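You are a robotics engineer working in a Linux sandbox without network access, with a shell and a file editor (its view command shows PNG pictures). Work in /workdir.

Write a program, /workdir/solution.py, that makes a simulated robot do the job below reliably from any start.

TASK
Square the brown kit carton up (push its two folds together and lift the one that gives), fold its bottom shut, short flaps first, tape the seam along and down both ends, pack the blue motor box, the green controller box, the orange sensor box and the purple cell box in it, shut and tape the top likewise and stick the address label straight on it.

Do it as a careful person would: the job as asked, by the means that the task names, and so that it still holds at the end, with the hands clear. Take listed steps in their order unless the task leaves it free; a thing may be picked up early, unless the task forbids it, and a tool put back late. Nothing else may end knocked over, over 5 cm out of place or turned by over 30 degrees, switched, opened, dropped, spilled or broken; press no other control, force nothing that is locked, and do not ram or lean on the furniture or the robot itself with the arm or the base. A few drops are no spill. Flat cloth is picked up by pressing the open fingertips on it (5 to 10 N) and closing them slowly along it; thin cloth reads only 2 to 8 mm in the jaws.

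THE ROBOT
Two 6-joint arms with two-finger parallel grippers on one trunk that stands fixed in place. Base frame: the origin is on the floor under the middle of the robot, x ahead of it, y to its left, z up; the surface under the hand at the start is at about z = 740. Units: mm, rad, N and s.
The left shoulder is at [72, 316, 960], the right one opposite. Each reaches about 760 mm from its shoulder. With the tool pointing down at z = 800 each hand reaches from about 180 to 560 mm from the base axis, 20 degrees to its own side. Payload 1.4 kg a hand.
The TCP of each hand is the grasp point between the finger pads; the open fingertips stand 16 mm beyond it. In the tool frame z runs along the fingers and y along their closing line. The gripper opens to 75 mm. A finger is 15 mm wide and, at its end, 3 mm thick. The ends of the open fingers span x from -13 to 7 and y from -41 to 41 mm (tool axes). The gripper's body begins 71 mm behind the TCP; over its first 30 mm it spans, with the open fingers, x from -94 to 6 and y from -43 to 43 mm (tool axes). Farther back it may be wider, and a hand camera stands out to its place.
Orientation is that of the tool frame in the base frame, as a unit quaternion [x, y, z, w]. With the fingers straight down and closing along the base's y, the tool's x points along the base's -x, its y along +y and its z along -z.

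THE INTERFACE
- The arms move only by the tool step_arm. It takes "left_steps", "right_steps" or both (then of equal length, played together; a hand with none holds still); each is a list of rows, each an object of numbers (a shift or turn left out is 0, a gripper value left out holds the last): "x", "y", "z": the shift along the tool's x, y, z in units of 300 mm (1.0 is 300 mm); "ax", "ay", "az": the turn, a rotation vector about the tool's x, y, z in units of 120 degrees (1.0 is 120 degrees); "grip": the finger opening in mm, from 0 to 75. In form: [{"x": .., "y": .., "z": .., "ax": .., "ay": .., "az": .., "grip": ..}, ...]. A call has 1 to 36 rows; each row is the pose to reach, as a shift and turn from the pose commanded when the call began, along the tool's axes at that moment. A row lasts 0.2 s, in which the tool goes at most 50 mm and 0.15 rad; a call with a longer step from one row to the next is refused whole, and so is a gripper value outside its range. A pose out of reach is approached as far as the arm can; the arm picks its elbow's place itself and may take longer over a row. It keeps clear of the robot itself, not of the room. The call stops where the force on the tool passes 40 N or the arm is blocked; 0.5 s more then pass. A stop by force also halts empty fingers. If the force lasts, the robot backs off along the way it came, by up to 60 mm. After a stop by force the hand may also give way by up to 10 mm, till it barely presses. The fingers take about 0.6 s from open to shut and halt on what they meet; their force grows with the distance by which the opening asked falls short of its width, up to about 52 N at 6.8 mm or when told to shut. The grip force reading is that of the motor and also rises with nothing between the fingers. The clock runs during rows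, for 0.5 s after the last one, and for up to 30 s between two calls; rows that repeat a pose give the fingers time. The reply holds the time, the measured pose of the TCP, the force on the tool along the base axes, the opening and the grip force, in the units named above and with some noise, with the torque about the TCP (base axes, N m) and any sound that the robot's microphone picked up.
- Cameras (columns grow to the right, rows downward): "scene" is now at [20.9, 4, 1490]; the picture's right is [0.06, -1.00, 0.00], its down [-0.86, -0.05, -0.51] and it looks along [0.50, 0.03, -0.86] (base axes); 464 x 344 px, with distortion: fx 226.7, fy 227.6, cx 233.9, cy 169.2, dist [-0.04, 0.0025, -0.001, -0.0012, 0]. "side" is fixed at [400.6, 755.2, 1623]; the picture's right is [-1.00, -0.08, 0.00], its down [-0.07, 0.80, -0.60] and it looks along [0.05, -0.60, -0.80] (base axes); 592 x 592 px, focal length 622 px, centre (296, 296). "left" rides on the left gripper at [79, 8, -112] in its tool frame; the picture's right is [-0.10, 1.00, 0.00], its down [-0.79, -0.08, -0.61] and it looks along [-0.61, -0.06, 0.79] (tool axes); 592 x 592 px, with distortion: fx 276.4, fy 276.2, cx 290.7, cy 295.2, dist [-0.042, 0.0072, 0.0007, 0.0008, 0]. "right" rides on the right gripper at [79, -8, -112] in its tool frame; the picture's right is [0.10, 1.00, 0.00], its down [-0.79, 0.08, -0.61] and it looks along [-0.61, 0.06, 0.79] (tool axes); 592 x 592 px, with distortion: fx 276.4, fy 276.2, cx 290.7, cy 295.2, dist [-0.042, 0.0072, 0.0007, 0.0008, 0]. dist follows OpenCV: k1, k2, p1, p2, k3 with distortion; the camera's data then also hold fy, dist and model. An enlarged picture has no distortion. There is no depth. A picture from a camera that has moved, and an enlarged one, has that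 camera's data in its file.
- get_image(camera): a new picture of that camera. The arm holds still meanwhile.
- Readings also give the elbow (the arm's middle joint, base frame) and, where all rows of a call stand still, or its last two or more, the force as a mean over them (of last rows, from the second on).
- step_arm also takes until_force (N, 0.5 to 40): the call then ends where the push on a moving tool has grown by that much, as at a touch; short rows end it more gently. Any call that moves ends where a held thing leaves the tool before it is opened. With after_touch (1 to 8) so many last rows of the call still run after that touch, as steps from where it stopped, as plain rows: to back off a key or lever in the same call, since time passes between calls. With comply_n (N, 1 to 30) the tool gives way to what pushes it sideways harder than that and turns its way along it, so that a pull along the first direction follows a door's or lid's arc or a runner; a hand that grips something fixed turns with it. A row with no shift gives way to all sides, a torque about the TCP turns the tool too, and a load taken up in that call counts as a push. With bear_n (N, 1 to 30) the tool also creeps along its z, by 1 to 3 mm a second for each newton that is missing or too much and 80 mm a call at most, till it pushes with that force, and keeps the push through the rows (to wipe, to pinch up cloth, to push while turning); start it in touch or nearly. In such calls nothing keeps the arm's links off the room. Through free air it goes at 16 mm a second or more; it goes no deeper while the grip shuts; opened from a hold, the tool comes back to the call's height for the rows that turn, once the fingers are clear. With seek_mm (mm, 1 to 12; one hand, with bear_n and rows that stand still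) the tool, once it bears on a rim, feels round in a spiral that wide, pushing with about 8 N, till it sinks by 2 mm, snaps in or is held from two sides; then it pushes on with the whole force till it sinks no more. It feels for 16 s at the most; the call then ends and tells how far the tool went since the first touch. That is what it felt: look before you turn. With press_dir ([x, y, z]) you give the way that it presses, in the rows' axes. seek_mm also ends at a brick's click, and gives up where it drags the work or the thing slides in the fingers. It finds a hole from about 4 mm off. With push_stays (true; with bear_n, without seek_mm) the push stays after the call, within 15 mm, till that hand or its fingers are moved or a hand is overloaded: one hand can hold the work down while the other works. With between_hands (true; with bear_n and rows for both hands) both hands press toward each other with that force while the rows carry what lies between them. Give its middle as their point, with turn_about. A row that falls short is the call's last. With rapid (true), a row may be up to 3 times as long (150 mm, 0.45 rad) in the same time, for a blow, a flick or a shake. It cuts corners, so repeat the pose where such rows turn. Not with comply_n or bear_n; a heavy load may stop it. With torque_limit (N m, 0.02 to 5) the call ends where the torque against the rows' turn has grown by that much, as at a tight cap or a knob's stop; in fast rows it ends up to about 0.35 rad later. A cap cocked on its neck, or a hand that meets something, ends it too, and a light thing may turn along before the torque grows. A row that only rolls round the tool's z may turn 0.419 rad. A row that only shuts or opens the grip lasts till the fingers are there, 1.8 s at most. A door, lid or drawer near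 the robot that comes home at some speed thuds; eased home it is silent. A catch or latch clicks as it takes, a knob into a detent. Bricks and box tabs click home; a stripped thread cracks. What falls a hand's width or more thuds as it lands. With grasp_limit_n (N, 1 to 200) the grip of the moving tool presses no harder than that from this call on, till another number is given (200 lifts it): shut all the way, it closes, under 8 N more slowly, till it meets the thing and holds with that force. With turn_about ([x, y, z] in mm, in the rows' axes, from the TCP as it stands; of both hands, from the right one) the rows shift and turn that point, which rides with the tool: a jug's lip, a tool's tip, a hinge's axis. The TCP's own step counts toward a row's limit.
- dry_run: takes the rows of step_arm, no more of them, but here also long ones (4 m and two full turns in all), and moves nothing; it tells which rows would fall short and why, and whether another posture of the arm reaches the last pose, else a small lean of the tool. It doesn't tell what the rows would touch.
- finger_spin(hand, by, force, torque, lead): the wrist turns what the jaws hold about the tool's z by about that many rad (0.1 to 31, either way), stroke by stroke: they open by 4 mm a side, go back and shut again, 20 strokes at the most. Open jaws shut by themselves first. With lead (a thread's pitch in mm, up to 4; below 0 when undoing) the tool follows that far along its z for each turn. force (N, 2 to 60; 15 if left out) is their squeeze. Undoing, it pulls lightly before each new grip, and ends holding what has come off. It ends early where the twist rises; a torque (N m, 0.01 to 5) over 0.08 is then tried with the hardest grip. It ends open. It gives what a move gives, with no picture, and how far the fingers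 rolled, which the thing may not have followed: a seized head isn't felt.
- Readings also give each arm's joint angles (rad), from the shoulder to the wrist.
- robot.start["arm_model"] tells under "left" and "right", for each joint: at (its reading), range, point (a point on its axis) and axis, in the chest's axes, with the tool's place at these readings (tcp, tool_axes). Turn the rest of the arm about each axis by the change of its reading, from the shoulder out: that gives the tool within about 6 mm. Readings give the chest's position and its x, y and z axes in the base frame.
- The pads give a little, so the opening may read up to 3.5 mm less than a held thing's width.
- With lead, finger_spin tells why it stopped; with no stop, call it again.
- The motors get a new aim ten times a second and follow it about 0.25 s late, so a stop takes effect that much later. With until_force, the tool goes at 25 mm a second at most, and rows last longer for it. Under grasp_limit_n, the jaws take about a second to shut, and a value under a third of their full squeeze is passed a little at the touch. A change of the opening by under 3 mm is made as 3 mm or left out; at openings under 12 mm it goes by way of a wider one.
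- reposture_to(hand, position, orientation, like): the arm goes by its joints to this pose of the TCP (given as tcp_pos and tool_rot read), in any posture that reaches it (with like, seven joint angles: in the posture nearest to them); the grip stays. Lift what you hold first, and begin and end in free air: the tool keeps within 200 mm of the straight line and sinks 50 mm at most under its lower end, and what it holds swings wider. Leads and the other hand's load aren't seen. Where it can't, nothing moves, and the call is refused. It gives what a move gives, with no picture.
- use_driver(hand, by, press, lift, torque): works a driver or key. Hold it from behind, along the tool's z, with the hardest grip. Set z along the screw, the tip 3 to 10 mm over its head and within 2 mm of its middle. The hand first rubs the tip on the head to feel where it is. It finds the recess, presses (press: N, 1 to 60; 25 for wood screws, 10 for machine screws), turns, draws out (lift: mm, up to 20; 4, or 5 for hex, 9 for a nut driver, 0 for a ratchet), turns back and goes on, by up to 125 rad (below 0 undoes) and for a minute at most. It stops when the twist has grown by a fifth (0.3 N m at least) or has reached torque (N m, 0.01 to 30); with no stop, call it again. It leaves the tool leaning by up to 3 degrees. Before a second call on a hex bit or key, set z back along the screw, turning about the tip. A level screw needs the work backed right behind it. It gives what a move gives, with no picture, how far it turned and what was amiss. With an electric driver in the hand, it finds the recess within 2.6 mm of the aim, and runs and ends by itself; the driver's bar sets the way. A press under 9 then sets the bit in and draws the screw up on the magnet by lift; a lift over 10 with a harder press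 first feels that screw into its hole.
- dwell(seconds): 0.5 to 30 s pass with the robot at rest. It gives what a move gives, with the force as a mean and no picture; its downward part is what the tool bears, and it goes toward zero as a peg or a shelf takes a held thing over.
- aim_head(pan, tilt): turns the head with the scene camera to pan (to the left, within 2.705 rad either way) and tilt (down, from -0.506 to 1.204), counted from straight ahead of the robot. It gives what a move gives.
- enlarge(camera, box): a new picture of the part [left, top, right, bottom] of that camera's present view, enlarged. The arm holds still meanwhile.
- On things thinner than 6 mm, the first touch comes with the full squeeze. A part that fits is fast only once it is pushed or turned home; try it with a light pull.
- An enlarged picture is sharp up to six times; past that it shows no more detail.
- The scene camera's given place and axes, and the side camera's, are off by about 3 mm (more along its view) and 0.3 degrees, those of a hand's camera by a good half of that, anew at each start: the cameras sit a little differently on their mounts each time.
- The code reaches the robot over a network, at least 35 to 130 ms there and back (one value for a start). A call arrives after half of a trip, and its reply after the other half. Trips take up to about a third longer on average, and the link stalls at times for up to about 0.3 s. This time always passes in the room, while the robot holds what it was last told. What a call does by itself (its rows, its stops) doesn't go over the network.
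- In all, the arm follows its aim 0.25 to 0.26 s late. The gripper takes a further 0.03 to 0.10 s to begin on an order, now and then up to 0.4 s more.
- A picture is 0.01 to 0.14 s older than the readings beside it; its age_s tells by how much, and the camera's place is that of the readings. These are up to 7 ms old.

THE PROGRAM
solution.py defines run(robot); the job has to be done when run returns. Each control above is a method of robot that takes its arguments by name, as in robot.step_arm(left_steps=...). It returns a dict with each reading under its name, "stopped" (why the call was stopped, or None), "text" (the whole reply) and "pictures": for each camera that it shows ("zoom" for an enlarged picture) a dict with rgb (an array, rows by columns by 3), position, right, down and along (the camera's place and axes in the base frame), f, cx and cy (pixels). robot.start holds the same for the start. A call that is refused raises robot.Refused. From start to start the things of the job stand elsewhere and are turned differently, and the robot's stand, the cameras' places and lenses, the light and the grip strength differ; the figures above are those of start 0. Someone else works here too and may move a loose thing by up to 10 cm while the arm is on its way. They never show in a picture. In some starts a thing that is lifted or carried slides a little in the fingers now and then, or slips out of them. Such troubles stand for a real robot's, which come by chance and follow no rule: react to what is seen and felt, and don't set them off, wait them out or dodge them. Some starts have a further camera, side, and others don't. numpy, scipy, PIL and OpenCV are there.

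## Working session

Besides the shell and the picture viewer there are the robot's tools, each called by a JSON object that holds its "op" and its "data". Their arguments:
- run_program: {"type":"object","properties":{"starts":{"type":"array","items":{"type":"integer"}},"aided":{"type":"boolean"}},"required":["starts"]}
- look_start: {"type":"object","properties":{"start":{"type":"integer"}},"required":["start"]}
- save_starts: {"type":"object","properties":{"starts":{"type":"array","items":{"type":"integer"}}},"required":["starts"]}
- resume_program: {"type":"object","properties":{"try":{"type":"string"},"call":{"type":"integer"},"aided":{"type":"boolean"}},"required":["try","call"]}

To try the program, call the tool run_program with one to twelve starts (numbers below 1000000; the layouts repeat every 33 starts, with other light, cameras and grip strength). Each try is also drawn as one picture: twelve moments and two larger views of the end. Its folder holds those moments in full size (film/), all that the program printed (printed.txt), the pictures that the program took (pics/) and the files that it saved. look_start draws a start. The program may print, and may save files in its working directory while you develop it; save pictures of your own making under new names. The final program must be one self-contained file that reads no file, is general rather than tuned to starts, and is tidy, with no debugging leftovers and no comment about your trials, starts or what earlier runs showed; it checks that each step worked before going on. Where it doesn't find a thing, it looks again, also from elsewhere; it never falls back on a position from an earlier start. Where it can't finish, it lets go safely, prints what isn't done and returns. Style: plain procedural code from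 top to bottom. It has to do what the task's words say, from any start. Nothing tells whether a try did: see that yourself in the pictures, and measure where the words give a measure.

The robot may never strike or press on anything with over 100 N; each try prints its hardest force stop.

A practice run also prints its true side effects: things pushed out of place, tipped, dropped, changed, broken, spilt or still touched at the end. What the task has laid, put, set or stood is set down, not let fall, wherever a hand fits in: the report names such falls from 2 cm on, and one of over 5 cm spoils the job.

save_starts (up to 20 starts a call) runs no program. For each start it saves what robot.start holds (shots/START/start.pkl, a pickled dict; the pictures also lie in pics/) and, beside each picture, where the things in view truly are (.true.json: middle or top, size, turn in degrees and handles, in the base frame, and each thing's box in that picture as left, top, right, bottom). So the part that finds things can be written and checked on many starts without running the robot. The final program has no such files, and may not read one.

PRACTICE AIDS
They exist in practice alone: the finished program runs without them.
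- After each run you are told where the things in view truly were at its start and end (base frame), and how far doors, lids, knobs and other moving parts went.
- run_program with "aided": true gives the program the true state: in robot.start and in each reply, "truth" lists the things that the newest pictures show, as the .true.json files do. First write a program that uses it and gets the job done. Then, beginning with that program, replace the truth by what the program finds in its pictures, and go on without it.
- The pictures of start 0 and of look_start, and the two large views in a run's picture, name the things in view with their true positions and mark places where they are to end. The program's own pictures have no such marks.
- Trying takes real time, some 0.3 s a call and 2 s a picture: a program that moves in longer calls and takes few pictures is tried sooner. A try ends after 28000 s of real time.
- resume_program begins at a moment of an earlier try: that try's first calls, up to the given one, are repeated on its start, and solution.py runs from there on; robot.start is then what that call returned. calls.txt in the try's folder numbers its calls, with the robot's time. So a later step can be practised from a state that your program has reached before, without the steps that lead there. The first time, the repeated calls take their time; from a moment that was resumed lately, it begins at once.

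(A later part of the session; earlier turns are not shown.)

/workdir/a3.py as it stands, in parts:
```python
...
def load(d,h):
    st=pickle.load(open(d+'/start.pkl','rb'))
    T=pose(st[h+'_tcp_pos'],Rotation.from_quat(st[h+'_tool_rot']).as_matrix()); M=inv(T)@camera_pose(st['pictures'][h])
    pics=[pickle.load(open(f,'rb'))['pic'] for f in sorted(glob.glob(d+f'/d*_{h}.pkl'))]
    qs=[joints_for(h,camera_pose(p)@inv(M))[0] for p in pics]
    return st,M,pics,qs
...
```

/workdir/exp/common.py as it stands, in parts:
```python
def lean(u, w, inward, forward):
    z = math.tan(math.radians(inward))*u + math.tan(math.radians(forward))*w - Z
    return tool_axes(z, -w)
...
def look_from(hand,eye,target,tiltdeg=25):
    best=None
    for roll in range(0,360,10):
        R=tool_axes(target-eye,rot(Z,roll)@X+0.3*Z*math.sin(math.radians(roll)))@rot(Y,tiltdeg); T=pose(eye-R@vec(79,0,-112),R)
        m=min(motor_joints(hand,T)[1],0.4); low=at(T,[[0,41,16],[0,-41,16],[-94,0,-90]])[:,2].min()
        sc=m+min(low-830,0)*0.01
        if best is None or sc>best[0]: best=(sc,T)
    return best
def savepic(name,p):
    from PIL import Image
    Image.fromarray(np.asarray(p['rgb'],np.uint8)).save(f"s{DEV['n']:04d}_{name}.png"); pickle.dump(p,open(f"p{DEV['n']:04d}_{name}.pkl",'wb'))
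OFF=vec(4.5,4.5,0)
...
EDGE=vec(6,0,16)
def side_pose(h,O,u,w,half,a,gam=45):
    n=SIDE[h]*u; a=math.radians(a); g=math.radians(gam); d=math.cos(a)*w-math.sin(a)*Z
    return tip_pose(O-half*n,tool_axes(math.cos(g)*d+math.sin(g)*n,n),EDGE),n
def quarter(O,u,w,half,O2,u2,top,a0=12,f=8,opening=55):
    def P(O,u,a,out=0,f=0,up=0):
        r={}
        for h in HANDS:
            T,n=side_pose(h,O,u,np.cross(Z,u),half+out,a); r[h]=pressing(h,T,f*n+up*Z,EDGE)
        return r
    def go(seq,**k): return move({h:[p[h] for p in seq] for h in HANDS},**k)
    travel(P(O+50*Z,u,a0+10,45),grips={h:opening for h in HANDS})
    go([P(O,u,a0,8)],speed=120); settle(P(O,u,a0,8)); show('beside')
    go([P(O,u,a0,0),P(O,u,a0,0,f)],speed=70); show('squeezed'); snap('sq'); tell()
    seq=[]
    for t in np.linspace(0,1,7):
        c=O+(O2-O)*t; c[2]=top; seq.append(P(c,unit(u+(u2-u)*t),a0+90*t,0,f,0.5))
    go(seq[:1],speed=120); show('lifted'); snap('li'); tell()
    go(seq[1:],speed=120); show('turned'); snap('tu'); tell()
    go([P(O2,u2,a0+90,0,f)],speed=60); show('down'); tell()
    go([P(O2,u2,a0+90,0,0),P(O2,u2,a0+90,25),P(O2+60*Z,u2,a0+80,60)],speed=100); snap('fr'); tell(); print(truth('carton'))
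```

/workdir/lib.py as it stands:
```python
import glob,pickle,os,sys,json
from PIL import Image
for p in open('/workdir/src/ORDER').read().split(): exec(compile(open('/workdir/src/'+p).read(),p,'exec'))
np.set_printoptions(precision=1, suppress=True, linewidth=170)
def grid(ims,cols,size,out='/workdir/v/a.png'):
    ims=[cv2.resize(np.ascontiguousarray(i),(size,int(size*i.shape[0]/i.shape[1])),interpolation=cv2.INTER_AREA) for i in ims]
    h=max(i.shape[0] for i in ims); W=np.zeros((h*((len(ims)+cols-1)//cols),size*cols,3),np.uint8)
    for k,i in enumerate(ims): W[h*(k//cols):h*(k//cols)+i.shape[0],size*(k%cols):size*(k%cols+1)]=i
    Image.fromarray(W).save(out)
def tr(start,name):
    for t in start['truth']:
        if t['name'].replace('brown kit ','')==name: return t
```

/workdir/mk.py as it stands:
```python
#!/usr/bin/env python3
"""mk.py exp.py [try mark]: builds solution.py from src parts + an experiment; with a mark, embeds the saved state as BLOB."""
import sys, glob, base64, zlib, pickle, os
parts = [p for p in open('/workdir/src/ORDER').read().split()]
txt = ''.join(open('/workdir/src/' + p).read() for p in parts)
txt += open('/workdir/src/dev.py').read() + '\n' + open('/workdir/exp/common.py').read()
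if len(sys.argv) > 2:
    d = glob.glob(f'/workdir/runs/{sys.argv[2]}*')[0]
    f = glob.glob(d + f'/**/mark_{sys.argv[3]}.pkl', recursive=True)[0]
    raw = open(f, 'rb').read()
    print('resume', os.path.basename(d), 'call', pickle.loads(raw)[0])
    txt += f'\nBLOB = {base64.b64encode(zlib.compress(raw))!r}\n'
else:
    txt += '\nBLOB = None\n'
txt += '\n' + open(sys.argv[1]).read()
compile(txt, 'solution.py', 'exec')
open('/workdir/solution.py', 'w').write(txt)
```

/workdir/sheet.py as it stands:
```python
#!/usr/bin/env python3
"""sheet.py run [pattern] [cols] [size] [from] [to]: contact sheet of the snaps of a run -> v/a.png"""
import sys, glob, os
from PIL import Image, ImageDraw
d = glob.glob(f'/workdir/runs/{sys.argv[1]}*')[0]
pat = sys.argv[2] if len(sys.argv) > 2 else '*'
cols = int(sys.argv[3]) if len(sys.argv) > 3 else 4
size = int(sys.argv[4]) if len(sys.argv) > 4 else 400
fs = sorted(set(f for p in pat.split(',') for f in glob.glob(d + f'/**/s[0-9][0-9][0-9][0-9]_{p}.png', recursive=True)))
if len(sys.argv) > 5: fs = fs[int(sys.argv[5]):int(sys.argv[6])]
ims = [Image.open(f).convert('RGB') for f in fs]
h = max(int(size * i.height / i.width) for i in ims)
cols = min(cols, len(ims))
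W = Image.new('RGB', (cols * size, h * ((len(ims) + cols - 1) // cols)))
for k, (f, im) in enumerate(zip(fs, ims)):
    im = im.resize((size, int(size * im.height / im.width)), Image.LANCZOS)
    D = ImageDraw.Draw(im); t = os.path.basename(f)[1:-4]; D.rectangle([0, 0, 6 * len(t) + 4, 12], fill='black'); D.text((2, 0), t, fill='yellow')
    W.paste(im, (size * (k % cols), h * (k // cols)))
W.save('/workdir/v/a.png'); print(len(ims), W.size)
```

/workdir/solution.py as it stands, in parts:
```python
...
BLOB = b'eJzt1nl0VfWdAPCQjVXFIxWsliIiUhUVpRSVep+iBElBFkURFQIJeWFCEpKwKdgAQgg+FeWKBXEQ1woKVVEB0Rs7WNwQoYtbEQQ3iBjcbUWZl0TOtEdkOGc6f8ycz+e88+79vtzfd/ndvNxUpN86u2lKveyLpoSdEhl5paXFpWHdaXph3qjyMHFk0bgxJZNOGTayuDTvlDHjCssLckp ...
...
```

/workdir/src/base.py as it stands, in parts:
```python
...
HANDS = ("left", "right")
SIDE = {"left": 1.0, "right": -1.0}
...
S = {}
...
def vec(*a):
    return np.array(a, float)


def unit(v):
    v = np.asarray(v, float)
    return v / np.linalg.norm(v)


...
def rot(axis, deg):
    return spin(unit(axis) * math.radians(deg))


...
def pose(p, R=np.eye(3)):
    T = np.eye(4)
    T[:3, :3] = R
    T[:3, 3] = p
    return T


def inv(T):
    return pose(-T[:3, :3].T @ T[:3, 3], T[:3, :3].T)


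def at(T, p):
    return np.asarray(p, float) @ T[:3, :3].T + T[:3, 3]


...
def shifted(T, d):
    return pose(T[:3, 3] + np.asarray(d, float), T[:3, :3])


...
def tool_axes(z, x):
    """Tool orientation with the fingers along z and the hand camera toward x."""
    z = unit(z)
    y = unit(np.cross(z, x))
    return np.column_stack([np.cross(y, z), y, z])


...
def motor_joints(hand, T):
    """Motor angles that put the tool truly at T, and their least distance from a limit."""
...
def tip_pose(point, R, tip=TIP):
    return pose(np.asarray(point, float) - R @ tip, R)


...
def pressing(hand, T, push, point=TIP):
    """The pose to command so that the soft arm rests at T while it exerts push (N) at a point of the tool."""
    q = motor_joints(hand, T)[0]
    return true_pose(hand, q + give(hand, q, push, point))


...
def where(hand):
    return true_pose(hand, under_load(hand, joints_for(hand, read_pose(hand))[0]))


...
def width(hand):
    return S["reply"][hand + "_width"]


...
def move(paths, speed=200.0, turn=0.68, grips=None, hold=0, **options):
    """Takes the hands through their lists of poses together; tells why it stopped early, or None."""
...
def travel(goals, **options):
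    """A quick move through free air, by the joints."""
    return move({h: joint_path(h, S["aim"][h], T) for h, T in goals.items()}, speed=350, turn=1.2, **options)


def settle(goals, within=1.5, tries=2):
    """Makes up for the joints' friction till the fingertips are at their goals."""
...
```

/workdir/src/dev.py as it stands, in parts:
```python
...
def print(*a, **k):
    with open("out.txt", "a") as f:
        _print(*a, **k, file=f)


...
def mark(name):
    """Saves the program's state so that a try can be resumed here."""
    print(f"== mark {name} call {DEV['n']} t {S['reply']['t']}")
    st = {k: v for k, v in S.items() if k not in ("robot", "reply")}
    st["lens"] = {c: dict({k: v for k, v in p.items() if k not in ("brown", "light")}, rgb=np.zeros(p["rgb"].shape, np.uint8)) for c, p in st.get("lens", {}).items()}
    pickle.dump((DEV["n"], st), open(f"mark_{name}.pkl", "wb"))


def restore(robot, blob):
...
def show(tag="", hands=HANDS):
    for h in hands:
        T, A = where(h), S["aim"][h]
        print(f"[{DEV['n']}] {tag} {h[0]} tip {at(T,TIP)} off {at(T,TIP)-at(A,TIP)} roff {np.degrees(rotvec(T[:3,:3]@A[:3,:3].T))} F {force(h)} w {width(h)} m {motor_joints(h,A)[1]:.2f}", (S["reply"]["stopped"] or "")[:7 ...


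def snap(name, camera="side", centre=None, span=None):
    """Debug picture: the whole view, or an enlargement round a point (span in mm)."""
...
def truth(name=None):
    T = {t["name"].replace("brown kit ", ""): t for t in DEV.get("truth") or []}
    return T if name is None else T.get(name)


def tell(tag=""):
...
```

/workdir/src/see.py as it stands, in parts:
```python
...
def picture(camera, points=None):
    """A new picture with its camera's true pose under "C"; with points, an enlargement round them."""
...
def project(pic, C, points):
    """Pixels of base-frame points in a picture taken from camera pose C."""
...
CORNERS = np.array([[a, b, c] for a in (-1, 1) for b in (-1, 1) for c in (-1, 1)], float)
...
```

{"op": "resume_program", "data": {"try": "022_start45", "call": 79, "aided": true}}

```text
start 45: the program crashed; ended at 102 s after 4 calls; force stops 0; side effects: camp cell is still touched; picture: runs/026_start45/film.png
truly, at the start (base frame, mm): brown kit carton middle [479.0, 34.0, 742.0], turned -90.0 degrees; blue motor box middle [431.0, 501.0, 762.0], turned -42.0 degrees; brown kit carton inside top [435.0, 34.0, 818.0], turned -90.0 degrees; green controller box middle [499.0, 429.0, 759.0], turned -49.0 degrees; orange sensor box middle [354.0, 425.0, 760.0], turned -51.0 degrees; purple cell box middle [424.0, 353.0, 759.0], turned -40.0 degrees; address label middle [529.0, -450.0, 815.0], turned -90.0 degrees; red tape gun middle [476.0, -295.0, 769.0], turned 0.0 degrees; label feeder middle [555.0, -450.0, 777.0], turned -90.0 degrees; brown kit carton right bottom flap middle [394.0, -151.0, 744.0], turned to -0.0 degrees (shut 90.0, open 0.0); order board middle [425.0, 425.0, 744.0], turned -45.0 degrees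; brown kit carton back bottom flap middle [390.0, -116.0, 751.0], turned to 0.0 degrees (shut 90.0, open 0.0); brown kit carton right wall middle [479.0, -151.0, 744.0], turned to 2.0 degrees (shut 90.0, open 0.0); brown kit carton back wall middle [479.0, -116.0, 751.0], turned to 178.0 degrees (shut 90.0, open 0.0); brown kit carton back top flap middle [568.0, -116.0, 751.0], turned to 0.0 degrees (shut 90.0, open 0.0)
truly, at the end (base frame, mm): brown kit carton middle [445.0, 144.0, 742.0], turned -88.0 degrees; blue motor box middle [431.0, 501.0, 762.0], turned -42.0 degrees; green controller box middle [499.0, 429.0, 759.0], turned -49.0 degrees; orange sensor box middle [354.0, 425.0, 760.0], turned -51.0 degrees; purple cell box middle [429.0, 349.0, 759.0], turned -41.0 degrees; address label middle [529.0, -450.0, 815.0], turned -90.0 degrees; brown kit carton right wall middle [448.0, 29.0, 819.0], turned to 87.2 degrees (shut 90.0, open 0.0); brown kit carton left wall middle [442.0, 252.0, 819.0], turned to 87.2 degrees (shut 90.0, open 0.0); brown kit carton right bottom flap middle [363.0, 26.0, 818.0], turned to -0.0 degrees (shut 90.0, open 0.0); brown kit carton left bottom flap middle [357.0, 250.0, 819.0], turned to 0.0 degrees (shut 90.0, open 0.0); brown kit carton left top flap middle [526.0, 254.0, 819.0], turned to 1.2 degrees (shut 90.0, open 0.0); brown kit carton right top flap middle [533.0, 31.0, 818.0], turned to -0.0 degrees (shut 90.0, open 0.0); brown kit carton back wall middle [445.0, 137.0, 895.0], turned to 92.8 degrees (shut 90.0, open 0.0); order board middle [425.0, 425.0, 744.0], turned -45.0 degrees; brown kit carton back bottom flap middle [356.0, 134.0, 895.0], turned to 0.0 degrees (shut 90.0, open 0.0); brown kit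 carton back top flap middle [534.0, 139.0, 895.0], turned to 0.0 degrees (shut 90.0, open 0.0)
truly, parts that move: brown kit carton right bottom flap turns from 90 (shut) to 0 (open) degrees: -0 at the start, -0 to -0 on the way, -0 at the end; brown kit carton back bottom flap turns from 90 (shut) to 0 (open) degrees: 0 at the start, 0 to 0 on the way, 0 at the end; brown kit carton right wall turns from 90 (shut) to 0 (open) degrees: 2 at the start, 2 to 87.2 on the way, 87.2 at the end; brown kit carton back wall turns from 90 (shut) to 0 (open) degrees: 178 at the start, 92.8 to 178 on the way, 92.8 at the end; brown kit carton back top flap turns from 90 (shut) to 0 (open) degrees: 0 at the start, 0 to 0 on the way, 0 at the end; brown kit carton right top flap turns from 90 (shut) to 0 (open) degrees: -0 at the start, -0 to -0 on the way, -0 at the end; brown kit carton left wall turns from 90 (shut) to 0 (open) degrees: 87.2 at the start, 87.2 to 87.2 on the way, 87.2 at the end; brown kit carton left bottom flap turns from 90 (shut) to 0 (open) degrees: 0 at the start, 0 to 0 on the way, 0 at the end
Traceback (most recent call last):
  File "solution.py", line 823, in run
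    quarter(O,u,w,113.5,O2,u2,905)
    ~~~~~~~^^^^^^^^^^^^^^^^^^^^^^^
  File "solution.py", line 805, in quarter
    go([P(O,u,a0,8)],speed=120); settle(P(O,u,a0,8)); show('beside')
                                 ~~~~~~^^^^^^^^^^^^^
  File "solution.py", line 302, in settle
    move(paths)
    ~~~~^^^^^^^
  File "solution.py", line 658, in move
    out = _move(*a, **k)
  File "solution.py", line 270, in move
    raise Trouble(f"the {h} hand can't reach {aim[h][:3, 3].round()} with joints {np.degrees(q).round()}")
<run_path>.Trouble: the left hand can't reach [433. 277. 805.] with joints [-23.  59. 139. -90.  26.  77.]
```

```bash
cd /workdir && cat runs/026_start45/out.txt; ./sheet.py 026 '*' 4 400
```

```text
cat: runs/026_start45/out.txt: No such file or directory
Traceback (most recent call last):
  File "/workdir/./sheet.py", line 12, in <module>
    h = max(int(size * i.height / i.width) for i in ims)
ValueError: max() iterable argument is empty
```

View /workdir/v/a.png

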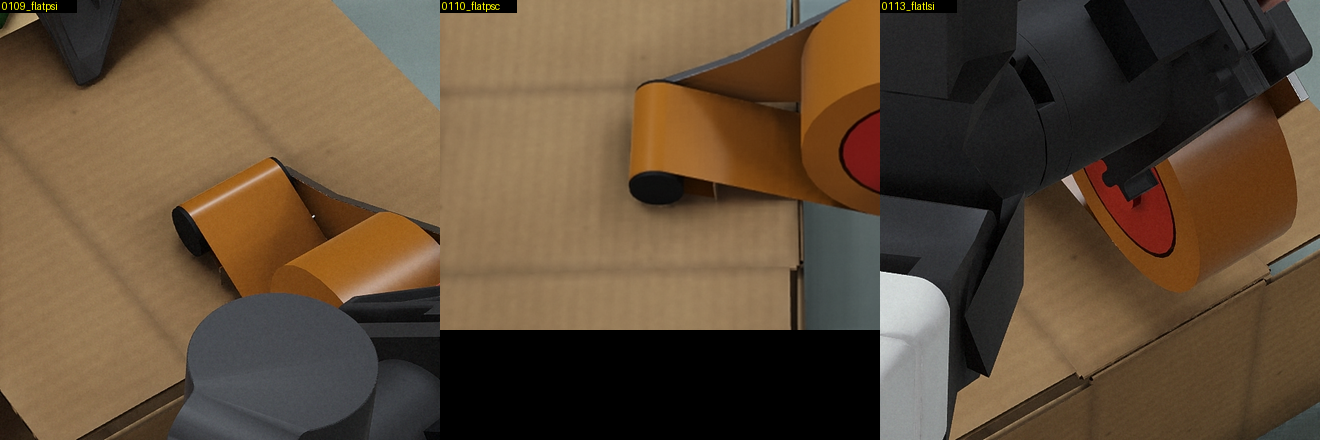

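```bash
cd /workdir && cat > exp/h1.py <<'E'
def run(robot):
    restore(robot,BLOB)
    tg=vec(370,-60,960)
    sc,L=look_from('left',vec(370,230,1010),tg,38); print(sc)
    for k,(xd,g) in enumerate(((-X,0),(Y,0),(Y,75),(-Y,40))):
        T=pose(tg-80*Z,tool_axes(-Z,xd))
        travel({'left':L,'right':T},grips={'right':g,'left':75},hold=4)
        p=picture('left',tg+CORNERS*(105,10,105)); p['T']=where('right'); p['w']=width('right'); savepic(f'h{k}',p)
E
./mk.py exp/h1.py 017_start45 slid
```

```text
resume 017_start45 call 29
```

{"op": "resume_program", "data": {"try": "017_start45", "call": 29}}

```text
start 45: the program crashed; ended at 38 s after 2 calls; force stops 0; side effects: none; picture: runs/027_start45/film.png
truly, at the start (base frame, mm): brown kit carton middle [479.0, 34.0, 742.0], turned -90.0 degrees; blue motor box middle [431.0, 501.0, 762.0], turned -42.0 degrees; brown kit carton inside top [435.0, 34.0, 818.0], turned -90.0 degrees; green controller box middle [499.0, 429.0, 759.0], turned -49.0 degrees; orange sensor box middle [354.0, 425.0, 760.0], turned -51.0 degrees; purple cell box middle [424.0, 353.0, 759.0], turned -40.0 degrees; address label middle [529.0, -450.0, 815.0], turned -90.0 degrees; red tape gun middle [476.0, -295.0, 769.0], turned 0.0 degrees; label feeder middle [555.0, -450.0, 777.0], turned -90.0 degrees; brown kit carton right bottom flap middle [394.0, -151.0, 744.0], turned to -0.0 degrees (shut 90.0, open 0.0); order board middle [425.0, 425.0, 744.0], turned -45.0 degrees; brown kit carton back bottom flap middle [390.0, -116.0, 751.0], turned to 0.0 degrees (shut 90.0, open 0.0); brown kit carton right wall middle [479.0, -151.0, 744.0], turned to 2.0 degrees (shut 90.0, open 0.0); brown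 kit carton back wall middle [479.0, -116.0, 751.0], turned to 178.0 degrees (shut 90.0, open 0.0); brown kit carton back top flap middle [568.0, -116.0, 751.0], turned to 0.0 degrees (shut 90.0, open 0.0)
truly, at the end (base frame, mm): brown kit carton middle [437.0, 115.0, 742.0], turned -88.0 degrees; blue motor box middle [431.0, 501.0, 762.0], turned -42.0 degrees; brown kit carton inside top [392.0, 114.0, 818.0], turned -88.0 degrees; green controller box middle [499.0, 429.0, 759.0], turned -49.0 degrees; orange sensor box middle [354.0, 425.0, 760.0], turned -51.0 degrees; purple cell box middle [424.0, 353.0, 759.0], turned -40.0 degrees; address label middle [529.0, -450.0, 815.0], turned -90.0 degrees; brown kit carton back bottom flap middle [352.0, -37.0, 751.0], turned to 0.0 degrees (shut 90.0, open 0.0); brown kit carton right bottom flap middle [357.0, -72.0, 744.0], turned to -0.0 degrees (shut 90.0, open 0.0); brown kit carton back wall middle [441.0, -35.0, 751.0], turned to 178.0 degrees (shut 90.0, open 0.0); brown kit carton right wall middle [442.0, -70.0, 744.0], turned to 2.0 degrees (shut 90.0, open 0.0); brown kit carton back top flap middle [530.0, -32.0, 751.0], turned to 0.0 degrees (shut 90.0, open 0.0); brown kit carton front bottom flap middle [348.0, 113.0, 742.0], turned to 0.0 degrees (shut 90.0, open 0.0); brown kit carton left bottom flap middle [351.0, 148.0, 748.0], turned to -0.0 degrees (shut 90.0, open 0.0); brown kit carton left wall middle [436.0, 150.0, 748.0], turned to 2.0 degrees (shut 90.0, open 0.0); brown kit carton front top flap middle [526.0, 117.0, 742.0], turned to 0.0 degrees (shut 90.0, open 0.0)
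truly, parts that move: brown kit carton right bottom flap turns from 90 (shut) to 0 (open) degrees: -0 at the start, -0 to -0 on the way, -0 at the end; brown kit carton back bottom flap turns from 90 (shut) to 0 (open) degrees: 0 at the start, 0 to 0 on the way, 0 at the end; brown kit carton right wall turns from 90 (shut) to 0 (open) degrees: 2 at the start, 2 to 2 on the way, 2 at the end; brown kit carton back wall turns from 90 (shut) to 0 (open) degrees: 178 at the start, 178 to 178 on the way, 178 at the end; brown kit carton back top flap turns from 90 (shut) to 0 (open) degrees: 0 at the start, 0 to 0 on the way, 0 at the end; brown kit carton left bottom flap turns from 90 (shut) to 0 (open) degrees: -0 at the start, -0 to -0 on the way, -0 at the end; brown kit carton front bottom flap turns from 90 (shut) to 0 (open) degrees: 0 at the start, 0 to 0 on the way, 0 at the end; brown kit carton left wall turns from 90 (shut) to 0 (open) degrees: 2 at the start, 2 to 2 on the way, 2 at the end
Traceback (most recent call last):
  File "solution.py", line 823, in run
    travel({'left':L,'right':T},grips={'right':g,'left':75},hold=4)
    ~~~~~~^^^^^^^^^^^^^^^^^^^^^^^^^^^^^^^^^^^^^^^^^^^^^^^^^^^^^^^^^
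  File "solution.py", line 292, in travel
    return move({h: joint_path(h, S["aim"][h], T) for h, T in goals.items()}, speed=350, turn=1.2, **options)
  File "solution.py", line 658, in move
    out = _move(*a, **k)
  File "solution.py", line 270, in move
    raise Trouble(f"the {h} hand can't reach {aim[h][:3, 3].round()} with joints {np.degrees(q).round()}")
<run_path>.Trouble: the right hand can't reach [370. -60. 880.] with joints [ 31.  26.  96.  61.  90. 120.]
```

```bash
cd /workdir && cat > a10.py <<'E'
exec(open('lib.py').read())
P=[pickle.load(open(f,'rb')) for f in sorted(glob.glob('runs/027_start45/p0*.pkl'))]
ims=[]
for p,(ax,off) in zip(P,((0,0),(1,-20),(1,-20),(1,-70))):
    a,z=np.meshgrid(np.arange(-130,130,0.36),np.arange(-230,30,0.36))
    pts=np.zeros(a.shape+(3,)); pts[...,ax]=a; pts[...,1-ax]=off; pts[...,2]=z
    px=project(p,p['C'],at(p['T'],pts)).astype(np.float32)
    v=cv2.remap(np.ascontiguousarray(p['rgb']),px[...,0],px[...,1],cv2.INTER_CUBIC); v=np.clip((v/255)**0.5*280,0,255).astype(np.uint8)
    for t in range(-120,130,20):
        c=int((t+130)/0.36); cv2.line(v,(c,0),(c,730),(255,255,0) if t==0 else (0,200,200),1); cv2.putText(v,str(t),(c,12),0,0.4,(255,0,0))
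    for t in range(-220,30,20):
        c=int((t+230)/0.36); cv2.line(v,(0,c),(730,c),(255,255,0) if t==0 else (0,200,200),1); cv2.putText(v,str(t),(0,c),0,0.4,(255,0,0))
    ims.append(v); print(at(inv(p['T']),p['C'][:3,3]),p['w'])
grid(ims,2,722)
E
python3 a10.py
```

```text
[  -9.5  294.1 -125.9] 0.0
```

View /workdir/v/a.png

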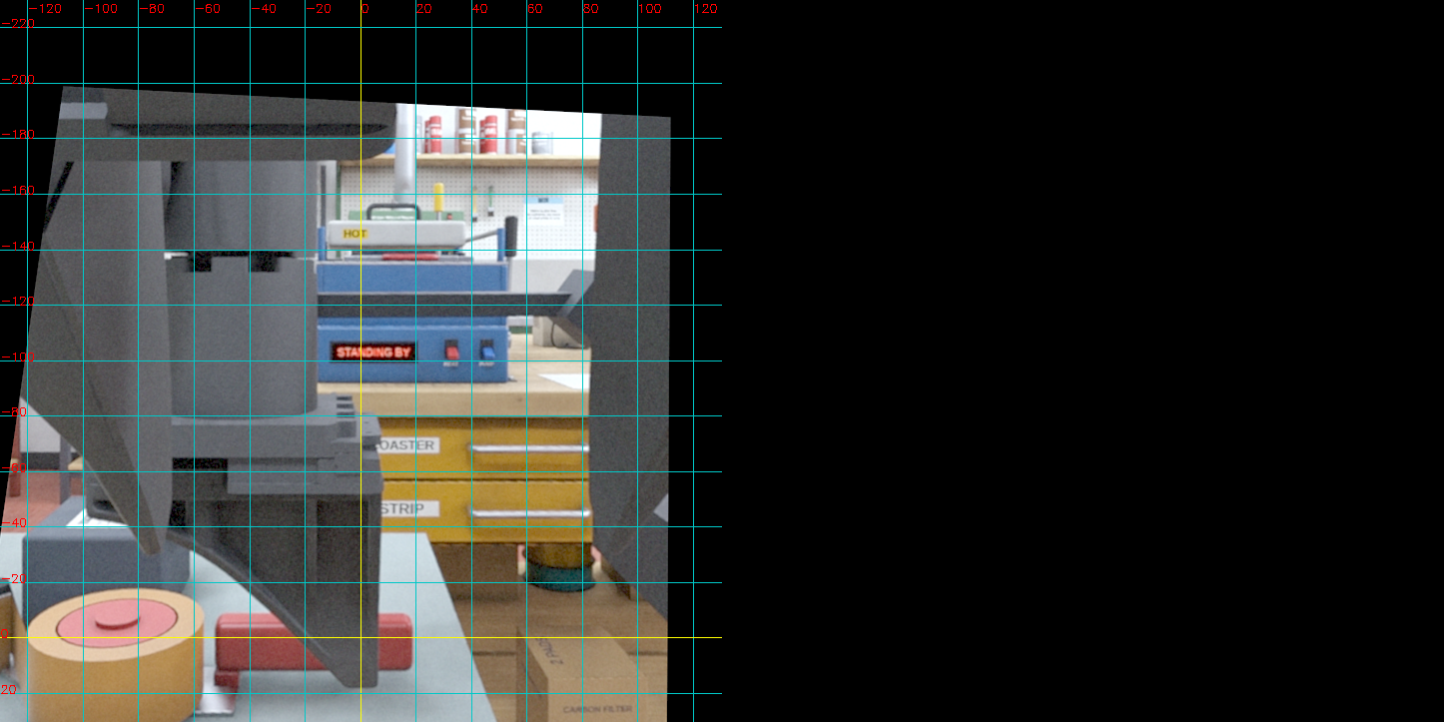

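```bash
cd /workdir && cat > exp/h1.py <<'E'
def run(robot):
    restore(robot,BLOB)
    tg=vec(370,-90,960)
    sc,L=look_from('left',vec(370,230,990),tg,38); print(sc)
    for k,(xd,g) in enumerate(((-X,75),(-Y,0),(-Y,75),(-Y,40))):
        T=pose(tg-80*Z,tool_axes(-Z,xd))
        travel({'left':L,'right':T},grips={'right':g,'left':75},hold=4)
        p=picture('left',tg+CORNERS*(135,10,135)+(30 if k==0 else 0,0,20)); p['T']=where('right'); p['w']=width('right'); savepic(f'h{k}',p)
E
./mk.py exp/h1.py 017_start45 slid
```

```text
resume 017_start45 call 29
```

{"op": "resume_program", "data": {"try": "017_start45", "call": 29}}

```text
start 45: the program ran to its end; ended at 47 s after 8 calls; force stops 0; side effects: none; picture: runs/028_start45/film.png
truly, at the start (base frame, mm): brown kit carton middle [479.0, 34.0, 742.0], turned -90.0 degrees; blue motor box middle [431.0, 501.0, 762.0], turned -42.0 degrees; brown kit carton inside top [435.0, 34.0, 818.0], turned -90.0 degrees; green controller box middle [499.0, 429.0, 759.0], turned -49.0 degrees; orange sensor box middle [354.0, 425.0, 760.0], turned -51.0 degrees; purple cell box middle [424.0, 353.0, 759.0], turned -40.0 degrees; address label middle [529.0, -450.0, 815.0], turned -90.0 degrees; red tape gun middle [476.0, -295.0, 769.0], turned 0.0 degrees; label feeder middle [555.0, -450.0, 777.0], turned -90.0 degrees; brown kit carton right bottom flap middle [394.0, -151.0, 744.0], turned to -0.0 degrees (shut 90.0, open 0.0); order board middle [425.0, 425.0, 744.0], turned -45.0 degrees; brown kit carton back bottom flap middle [390.0, -116.0, 751.0], turned to 0.0 degrees (shut 90.0, open 0.0); brown kit carton right wall middle [479.0, -151.0, 744.0], turned to 2.0 degrees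 (shut 90.0, open 0.0); brown kit carton back wall middle [479.0, -116.0, 751.0], turned to 178.0 degrees (shut 90.0, open 0.0); brown kit carton back top flap middle [568.0, -116.0, 751.0], turned to 0.0 degrees (shut 90.0, open 0.0)
truly, at the end (base frame, mm): brown kit carton middle [437.0, 115.0, 742.0], turned -88.0 degrees; blue motor box middle [431.0, 501.0, 762.0], turned -42.0 degrees; brown kit carton inside top [392.0, 114.0, 818.0], turned -88.0 degrees; green controller box middle [499.0, 429.0, 759.0], turned -49.0 degrees; orange sensor box middle [354.0, 425.0, 760.0], turned -51.0 degrees; purple cell box middle [424.0, 353.0, 759.0], turned -40.0 degrees; address label middle [529.0, -450.0, 815.0], turned -90.0 degrees; brown kit carton right bottom flap middle [357.0, -72.0, 744.0], turned to -0.0 degrees (shut 90.0, open 0.0); brown kit carton back bottom flap middle [352.0, -37.0, 751.0], turned to 0.0 degrees (shut 90.0, open 0.0); brown kit carton right wall middle [442.0, -70.0, 744.0], turned to 2.0 degrees (shut 90.0, open 0.0); brown kit carton back wall middle [441.0, -35.0, 751.0], turned to 178.0 degrees (shut 90.0, open 0.0); brown kit carton right top flap middle [527.0, -68.0, 744.0], turned to -0.0 degrees (shut 90.0, open 0.0); brown kit carton back top flap middle [530.0, -32.0, 751.0], turned to 0.0 degrees (shut 90.0, open 0.0); brown kit carton left bottom flap middle [351.0, 148.0, 748.0], turned to -0.0 degrees (shut 90.0, open 0.0); brown kit carton front bottom flap middle [348.0, 113.0, 742.0], turned to 0.0 degrees (shut 90.0, open 0.0); brown kit carton left wall middle [436.0, 150.0, 748.0], turned to 2.0 degrees (shut 90.0, open 0.0)
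truly, parts that move: brown kit carton right bottom flap turns from 90 (shut) to 0 (open) degrees: -0 at the start, -0 to -0 on the way, -0 at the end; brown kit carton back bottom flap turns from 90 (shut) to 0 (open) degrees: 0 at the start, 0 to 0 on the way, 0 at the end; brown kit carton right wall turns from 90 (shut) to 0 (open) degrees: 2 at the start, 2 to 2 on the way, 2 at the end; brown kit carton back wall turns from 90 (shut) to 0 (open) degrees: 178 at the start, 178 to 178 on the way, 178 at the end; brown kit carton back top flap turns from 90 (shut) to 0 (open) degrees: 0 at the start, 0 to 0 on the way, 0 at the end; brown kit carton left bottom flap turns from 90 (shut) to 0 (open) degrees: -0 at the start, -0 to -0 on the way, -0 at the end; brown kit carton front bottom flap turns from 90 (shut) to 0 (open) degrees: 0 at the start, 0 to 0 on the way, 0 at the end; brown kit carton left wall turns from 90 (shut) to 0 (open) degrees: 2 at the start, 2 to 2 on the way, 2 at the end
```

```bash
cd /workdir && sed -i 's/027_start45/028_start45/; s/((0,0),(1,-20),(1,-20),(1,-70))/((0,35),(1,-50),(1,-50),(1,-50))/; s/np.arange(-230,30,0.36)/np.arange(-230,30,0.36)/' a10.py && python3 a10.py
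```

```text
[ -12.   322.9 -108.4] 75.0
[-323.1   -5.4 -112.3] 0.0
[-322.5   -6.7 -112.6] 75.0
[-323.1   -6.1 -112.3] 40.0
```

View /workdir/v/a.png

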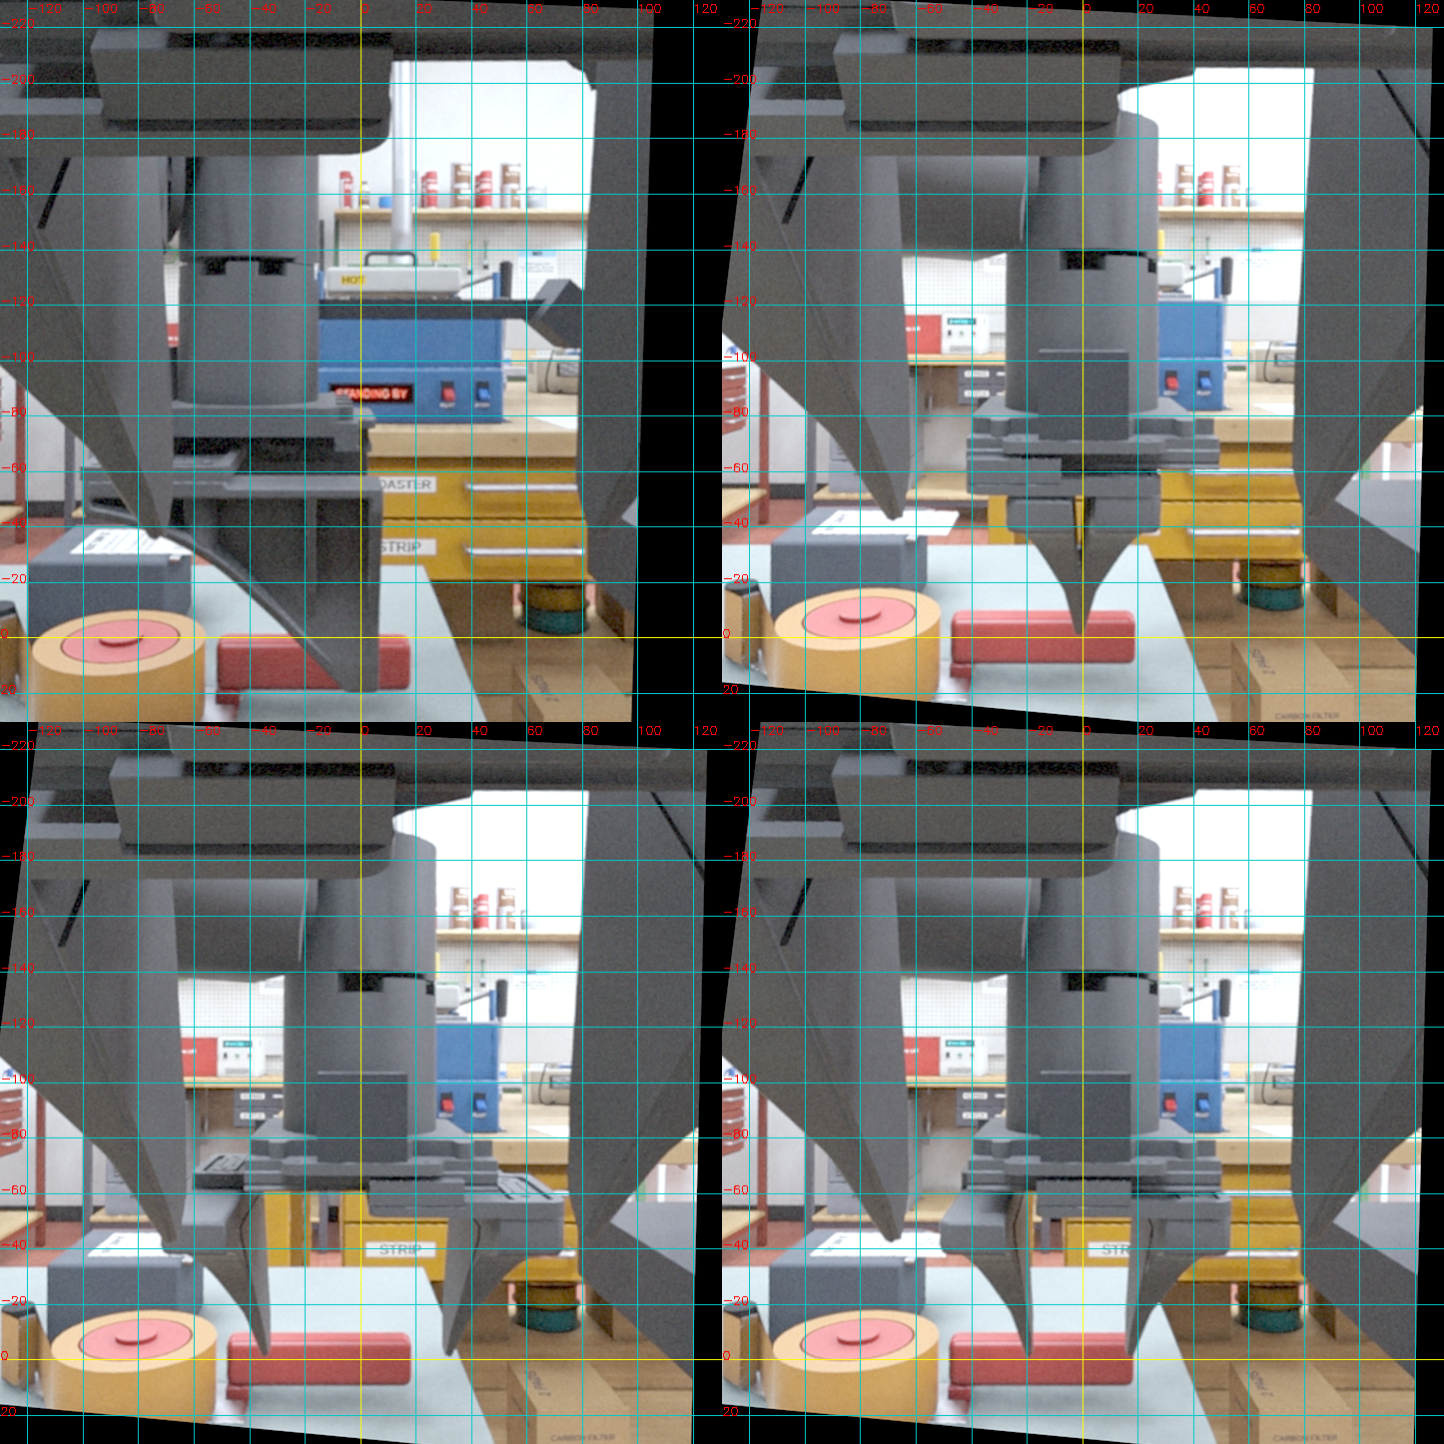

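```bash
cd /workdir && cat >> exp/common.py <<'E'
def hull_points(opening):
    o=opening/2; pts=[]
    for z,x0,t in ((16,-10,3),(0,-22,6),(-17,-40,12),(-32,-60,20),(-43,-96,27),(-66,-96,27)):
        for x in np.linspace(x0,6,1+math.ceil((6-x0)/18)): pts+=[(x,sg*(o+d),z) for sg in (-1,1) for d in (0,t)]
    pts+=[(x,y,z) for x in (-94,-69,-44,-19,6) for y in (-43,0,43) for z in (-66,-82)]
    pts+=[(-44+29*math.cos(a),29*math.sin(a),z) for a in np.arange(8)*math.pi/4 for z in (-105,-135,-165,-195)]
    pts+=[(x,0,-118) for x in (0,20,40,60)]+[(x,y,z) for x,z in ((62,-118),(79,-100),(96,-118),(79,-135)) for y in (-21,21)]
    return np.array(pts,float)
E
cat > a11.py <<'E'
exec(open('lib.py').read()); exec(open('exp/common.py').read())
S['error']={h:np.zeros(12) for h in HANDS}
H=hull_points(40)
u=-Y; w=X
for gam in (30,35,45):
  for a0 in (15,25,35,45):
    row=[]
    for x,z,a in [(x,850,a0) for x in (380,430,480,530)]+[(x,z,a0+90) for z in (867,794) for x in (400,450,500)]:
        m=9; low=1e9
        for yc in (0,60,120):
          for h in HANDS:
            for f in (0,8):
                T,n=side_pose(h,vec(x,yc,z),u,w,113.5,a,gam); low=min(low,at(T,H)[:,2].min()-z); m=min(m,motor_joints(h,pressing(h,T,f*n,EDGE))[1])
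        row.append(f'{m:5.2f}')
        if x in (530,) or (x==500 and z==794): row.append(f'({low:4.0f})')
    print(gam,a0,' '.join(row))
E
python3 a11.py
```

```text
30 15 -0.42 -0.16  0.04  0.22 ( -45) -0.01  0.04 -0.08 -0.01  0.04  0.08 ( -14)
30 25  0.01  0.21  0.27  0.30 ( -43)  0.02 -0.12 -0.50  0.02  0.07 -0.36 ( -20)
30 35  0.12  0.17  0.20  0.24 ( -38) -0.16 -0.41 -0.62  0.03 -0.22 -0.49 ( -27)
30 45  0.04  0.10  0.15  0.18 ( -33) -0.37 -0.75 -0.74 -0.20 -0.61 -0.61 ( -33)
35 15 -0.38 -0.13  0.07  0.24 ( -48) -0.02  0.04 -0.07 -0.02  0.04  0.08 ( -22)
35 25  0.02  0.22  0.29  0.31 ( -47)  0.01 -0.11 -0.51  0.01  0.06 -0.29 ( -29)
35 35  0.14  0.19  0.22  0.25 ( -44) -0.14 -0.37 -0.63  0.04 -0.20 -0.49 ( -35)
35 45  0.07  0.12  0.16  0.20 ( -40) -0.34 -0.76 -0.74 -0.18 -0.62 -0.61 ( -40)
45 15 -0.27 -0.05  0.13  0.30 ( -53) -0.05  0.01 -0.08 -0.05  0.01  0.06 ( -42)
45 25  0.02  0.21  0.31  0.32 ( -55) -0.03 -0.10 -0.42 -0.03  0.03 -0.24 ( -47)
45 35  0.18  0.21  0.24  0.26 ( -56) -0.12 -0.31 -0.64  0.00 -0.16 -0.51 ( -52)
45 45  0.11  0.15  0.18  0.21 ( -55) -0.29 -0.55 -0.75 -0.14 -0.44 -0.62 ( -55)
```

```bash
cd /workdir && cat > a11.py <<'E'
exec(open('lib.py').read()); exec(open('exp/common.py').read())
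S['error']={h:np.zeros(12) for h in HANDS}
for half in (113.5,78.5):
 for gam in (35,):
  for yaw in (0,):
   u=rot(Z,yaw)@-Y; w=np.cross(Z,u)
   for z in (850,800):
    for x in (380,430,480):
      row=[]
      for h,yc in (('left',0),('left',60),('left',120),('left',180),('right',60),('right',120)):
        ok=[]
        for a in range(-20,150,3):
            T,n=side_pose(h,vec(x,yc,z),u,w,half,a,gam)
            if min(motor_joints(h,pressing(h,T,6*n,EDGE))[1],motor_joints(h,T)[1])>0.12: ok.append(a)
        row.append(f'{h[0]}{yc}:{ok[0]}..{ok[-1]}' if ok else '-')
      print(half,gam,yaw,z,x,'  '.join(row))
for a in (20,60,90,110):
    for h in HANDS:
        T,n=side_pose(h,vec(430,60,860),-Y,X,113.5,a,35); print(a,h,np.degrees(motor_joints(h,T)[0]).round(),np.degrees(motor_joints(h,pressing(h,T,6*n,EDGE))[0]).round())
E
python3 a11.py
```

```text
113.5 35 0 850 380 l0:28..127  l60:25..121  l120:22..115  l180:13..109  r60:28..130  r120:25..37
113.5 35 0 850 430 l0:25..118  l60:22..115  l120:19..109  l180:13..103  r60:22..121  r120:22..43
113.5 35 0 850 480 l0:19..112  l60:16..106  l120:13..103  l180:10..97  r60:19..112  r120:16..52
113.5 35 0 800 380 l0:37..133  l60:34..127  l120:25..121  l180:16..115  r60:37..136  r120:34..37
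113.5 35 0 800 430 l0:31..124  l60:28..121  l120:22..115  l180:16..109  r60:31..127  r120:28..43
113.5 35 0 800 480 l0:25..115  l60:22..112  l120:19..106  l180:13..100  r60:22..118  r120:22..52
78.5 35 0 850 380 l0:28..130  l60:28..124  l120:25..118  l180:19..112  r60:28..133  r120:22..31
78.5 35 0 850 430 l0:25..121  l60:22..118  l120:19..112  l180:16..106  r60:22..124  r120:19..37
78.5 35 0 850 480 l0:19..112  l60:19..109  l120:16..106  l180:13..100  r60:16..115  r120:13..43
78.5 35 0 800 380 l0:37..133  l60:34..130  l120:31..127  l180:22..121  r60:34..136  r120:31..31
78.5 35 0 800 430 l0:31..124  l60:28..121  l120:25..118  l180:19..112  r60:28..127  r120:25..37
78.5 35 0 800 480 l0:25..115  l60:22..115  l120:19..109  l180:16..103  r60:22..118  r120:19..43
20 left [ -4.  33. 155. -78.  51.  88.] [ -3.  33. 155. -78.  47.  88.]
20 right [ 21.  36. 151. -81.  75.  97.] [ 23.  36. 150. -82.  71.  97.]
60 left [ -4.  17. 132.   2.  53.  86.] [ -2.  17. 132.   3.  49.  86.]
60 right [ 18.  19. 131. -10.  65. 107.] [ 20.  19. 131. -12.  61. 107.]
90 left [ -3.  31. 103.  47.  55.  86.] [ -1.  31. 103.  47.  51.  86.]
90 right [ 15.  30. 104.  34.  56. 108.] [ 17.  30. 104.  32.  52. 108.]
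110 left [-3. 45. 82. 74. 56. 87.] [-1. 45. 82. 75. 52. 87.]
110 right [ 14.  44.  83.  63.  51. 107.] [ 16.  44.  82.  61.  47. 107.]
```

```bash
cd /workdir && python3 - <<'E'
t=open('exp/common.py').read()
a=t.index('def quarter('); b=t.index('def hull_points')
t=t[:a]+'''def go(seq,**k): return move({h:[p[h] for p in seq] for h in seq[0]},**k)
def slide(O,u,half,O2,u2):
    def P(O,u,out=0,f=0):
        return {h:pressing(h,tip_pose(O-SIDE[h]*(half+out)*u,lean(u,np.cross(Z,u),35*SIDE[h],0)),f*SIDE[h]*u) for h in HANDS}
    travel(P(O+100*Z,u,40),grips={h:0 for h in HANDS})
    go([P(O,u,20),P(O,u,0,3),P(O2,u2,0,3),P(O2,u2,20),P(O2+100*Z,u2,40)],speed=120)
def quarter(O,u,half,O2,u2,top,dz=30,dw=0,f=7,opening=26,gam=35):
    def raw(h,t,a0,lift=True,out=0):
        c=O+(O2-O)*t; uu=unit(u+(u2-u)*t); ww=np.cross(Z,uu)
        if lift: c[2]=top
        return side_pose(h,c+rot(-uu,90*t)@(dz*Z+dw*ww),uu,ww,half+out,a0+90*t,gam)
    def margin(h,a0): return min(motor_joints(h,pressing(h,T,f*n,EDGE))[1] for T,n in [raw(h,t,a0,l) for t in (0,1) for l in (0,1)]+[raw(h,0.5,a0)])
    A0={h:max(range(10,45,2),key=lambda a:margin(h,a)) for h in HANDS}; print(A0,{h:margin(h,A0[h]) for h in HANDS})
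    def P(t,lift=False,out=0,f=0,up=0,da=0):
        r={}
        for h in HANDS:
            T,n=raw(h,t,A0[h]+da,lift,out); r[h]=shifted(pressing(h,T,f*n+0.5*lift*Z,EDGE),up*Z)
        return r
    travel(P(0,out=35,up=50,da=5),grips={h:opening for h in HANDS})
    go([P(0,out=10)],speed=120); settle(P(0,out=10)); show('beside')
    go([P(0),P(0,f=f)],speed=70); show('squeezed'); snap('sq'); tell()
    go([P(0,True,f=f)],speed=120); show('lifted'); snap('li'); tell()
    go([P(t,True,f=f) for t in np.linspace(0,1,7)[1:]],speed=120); show('turned'); snap('tu'); tell()
    go([P(1,f=f)],speed=60); show('down')
    go([P(1),P(1,out=20,da=-5),P(1,out=50,up=60,da=-25)],speed=100); snap('fr'); tell(); print(truth('carton'))
'''+t[b:]
open('exp/common.py','w').write(t)
E
cat > exp/f1.py <<'E'
def run(robot):
    restore(robot,BLOB)
    u=rot(Z,-88)@X; w=np.cross(Z,u)
    O=vec(449,148,818.5)+3.5*u
    move({'right':shifted(S['aim']['right'],120*Z)})
    slide(O+10*Z,u,113.5,vec(460,50,828.5),-Y); snap('slid'); tell()
    t=truth('carton'); u=rot(Z,t['yaw'])@X; O=vec(*t['centre'][:2],818.5)+OFF+3.5*u
    mark('lying')
    quarter(O,u,113.5,vec(415,50,867.5),-Y,900)
    mark('stand')
E
./mk.py exp/f1.py 022_start45 rest
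```

```text
resume 022_start45 call 79
```

{"op": "resume_program", "data": {"try": "022_start45", "call": 79, "aided": true}}

```text
start 45: the program ran to its end; ended at 121 s after 18 calls; force stops 0; side effects: none; picture: runs/029_start45/film.png
truly, at the start (base frame, mm): brown kit carton middle [479.0, 34.0, 742.0], turned -90.0 degrees; blue motor box middle [431.0, 501.0, 762.0], turned -42.0 degrees; brown kit carton inside top [435.0, 34.0, 818.0], turned -90.0 degrees; green controller box middle [499.0, 429.0, 759.0], turned -49.0 degrees; orange sensor box middle [354.0, 425.0, 760.0], turned -51.0 degrees; purple cell box middle [424.0, 353.0, 759.0], turned -40.0 degrees; address label middle [529.0, -450.0, 815.0], turned -90.0 degrees; red tape gun middle [476.0, -295.0, 769.0], turned 0.0 degrees; label feeder middle [555.0, -450.0, 777.0], turned -90.0 degrees; brown kit carton right bottom flap middle [394.0, -151.0, 744.0], turned to -0.0 degrees (shut 90.0, open 0.0); order board middle [425.0, 425.0, 744.0], turned -45.0 degrees; brown kit carton back bottom flap middle [390.0, -116.0, 751.0], turned to 0.0 degrees (shut 90.0, open 0.0); brown kit carton right wall middle [479.0, -151.0, 744.0], turned to 2.0 degrees (shut 90.0, open 0.0); brown kit carton back wall middle [479.0, -116.0, 751.0], turned to 178.0 degrees (shut 90.0, open 0.0); brown kit carton back top flap middle [568.0, -116.0, 751.0], turned to 0.0 degrees (shut 90.0, open 0.0)
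truly, at the end (base frame, mm): brown kit carton middle [451.0, 80.0, 742.0], turned -92.0 degrees; blue motor box middle [431.0, 501.0, 762.0], turned -42.0 degrees; green controller box middle [499.0, 429.0, 759.0], turned -49.0 degrees; orange sensor box middle [354.0, 425.0, 760.0], turned -51.0 degrees; purple cell box middle [424.0, 353.0, 759.0], turned -40.0 degrees; address label middle [529.0, -450.0, 815.0], turned -90.0 degrees; brown kit carton left wall middle [456.0, 189.0, 819.0], turned to 87.8 degrees (shut 90.0, open 0.0); brown kit carton left bottom flap middle [371.0, 192.0, 819.0], turned to 0.0 degrees (shut 90.0, open 0.0); brown kit carton right wall middle [447.0, -34.0, 819.0], turned to 87.8 degrees (shut 90.0, open 0.0); brown kit carton back wall middle [451.0, 75.0, 895.0], turned to 92.2 degrees (shut 90.0, open 0.0); brown kit carton left top flap middle [541.0, 185.0, 819.0], turned to 1.2 degrees (shut 90.0, open 0.0); brown kit carton back bottom flap middle [362.0, 78.0, 895.0], turned to 0.0 degrees (shut 90.0, open 0.0); brown kit carton right bottom flap middle [362.0, -31.0, 818.0], turned to -0.0 degrees (shut 90.0, open 0.0); brown kit carton right top flap middle [532.0, -38.0, 818.0], turned to -0.0 degrees (shut 90.0, open 0.0); brown kit carton back top flap middle [540.0, 71.0, 895.0], turned to 0.0 degrees (shut 90.0, open 0.0); red tape gun middle [423.0, -271.0, 769.0], turned 60.0 degrees
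truly, parts that move: brown kit carton right bottom flap turns from 90 (shut) to 0 (open) degrees: -0 at the start, -0 to -0 on the way, -0 at the end; brown kit carton back bottom flap turns from 90 (shut) to 0 (open) degrees: 0 at the start, 0 to 0 on the way, 0 at the end; brown kit carton right wall turns from 90 (shut) to 0 (open) degrees: 2 at the start, 2 to 88.5 on the way, 87.8 at the end; brown kit carton back wall turns from 90 (shut) to 0 (open) degrees: 178 at the start, 91.5 to 178 on the way, 92.2 at the end; brown kit carton back top flap turns from 90 (shut) to 0 (open) degrees: 0 at the start, 0 to 0 on the way, 0 at the end; brown kit carton left bottom flap turns from 90 (shut) to 0 (open) degrees: 0 at the start, 0 to 0 on the way, 0 at the end; brown kit carton left wall turns from 90 (shut) to 0 (open) degrees: 87.2 at the start, 70.7 to 88.5 on the way, 87.8 at the end; brown kit carton left top flap turns from 90 (shut) to 0 (open) degrees: 1.2 at the start, 1.2 to 1.2 on the way, 1.2 at the end
```

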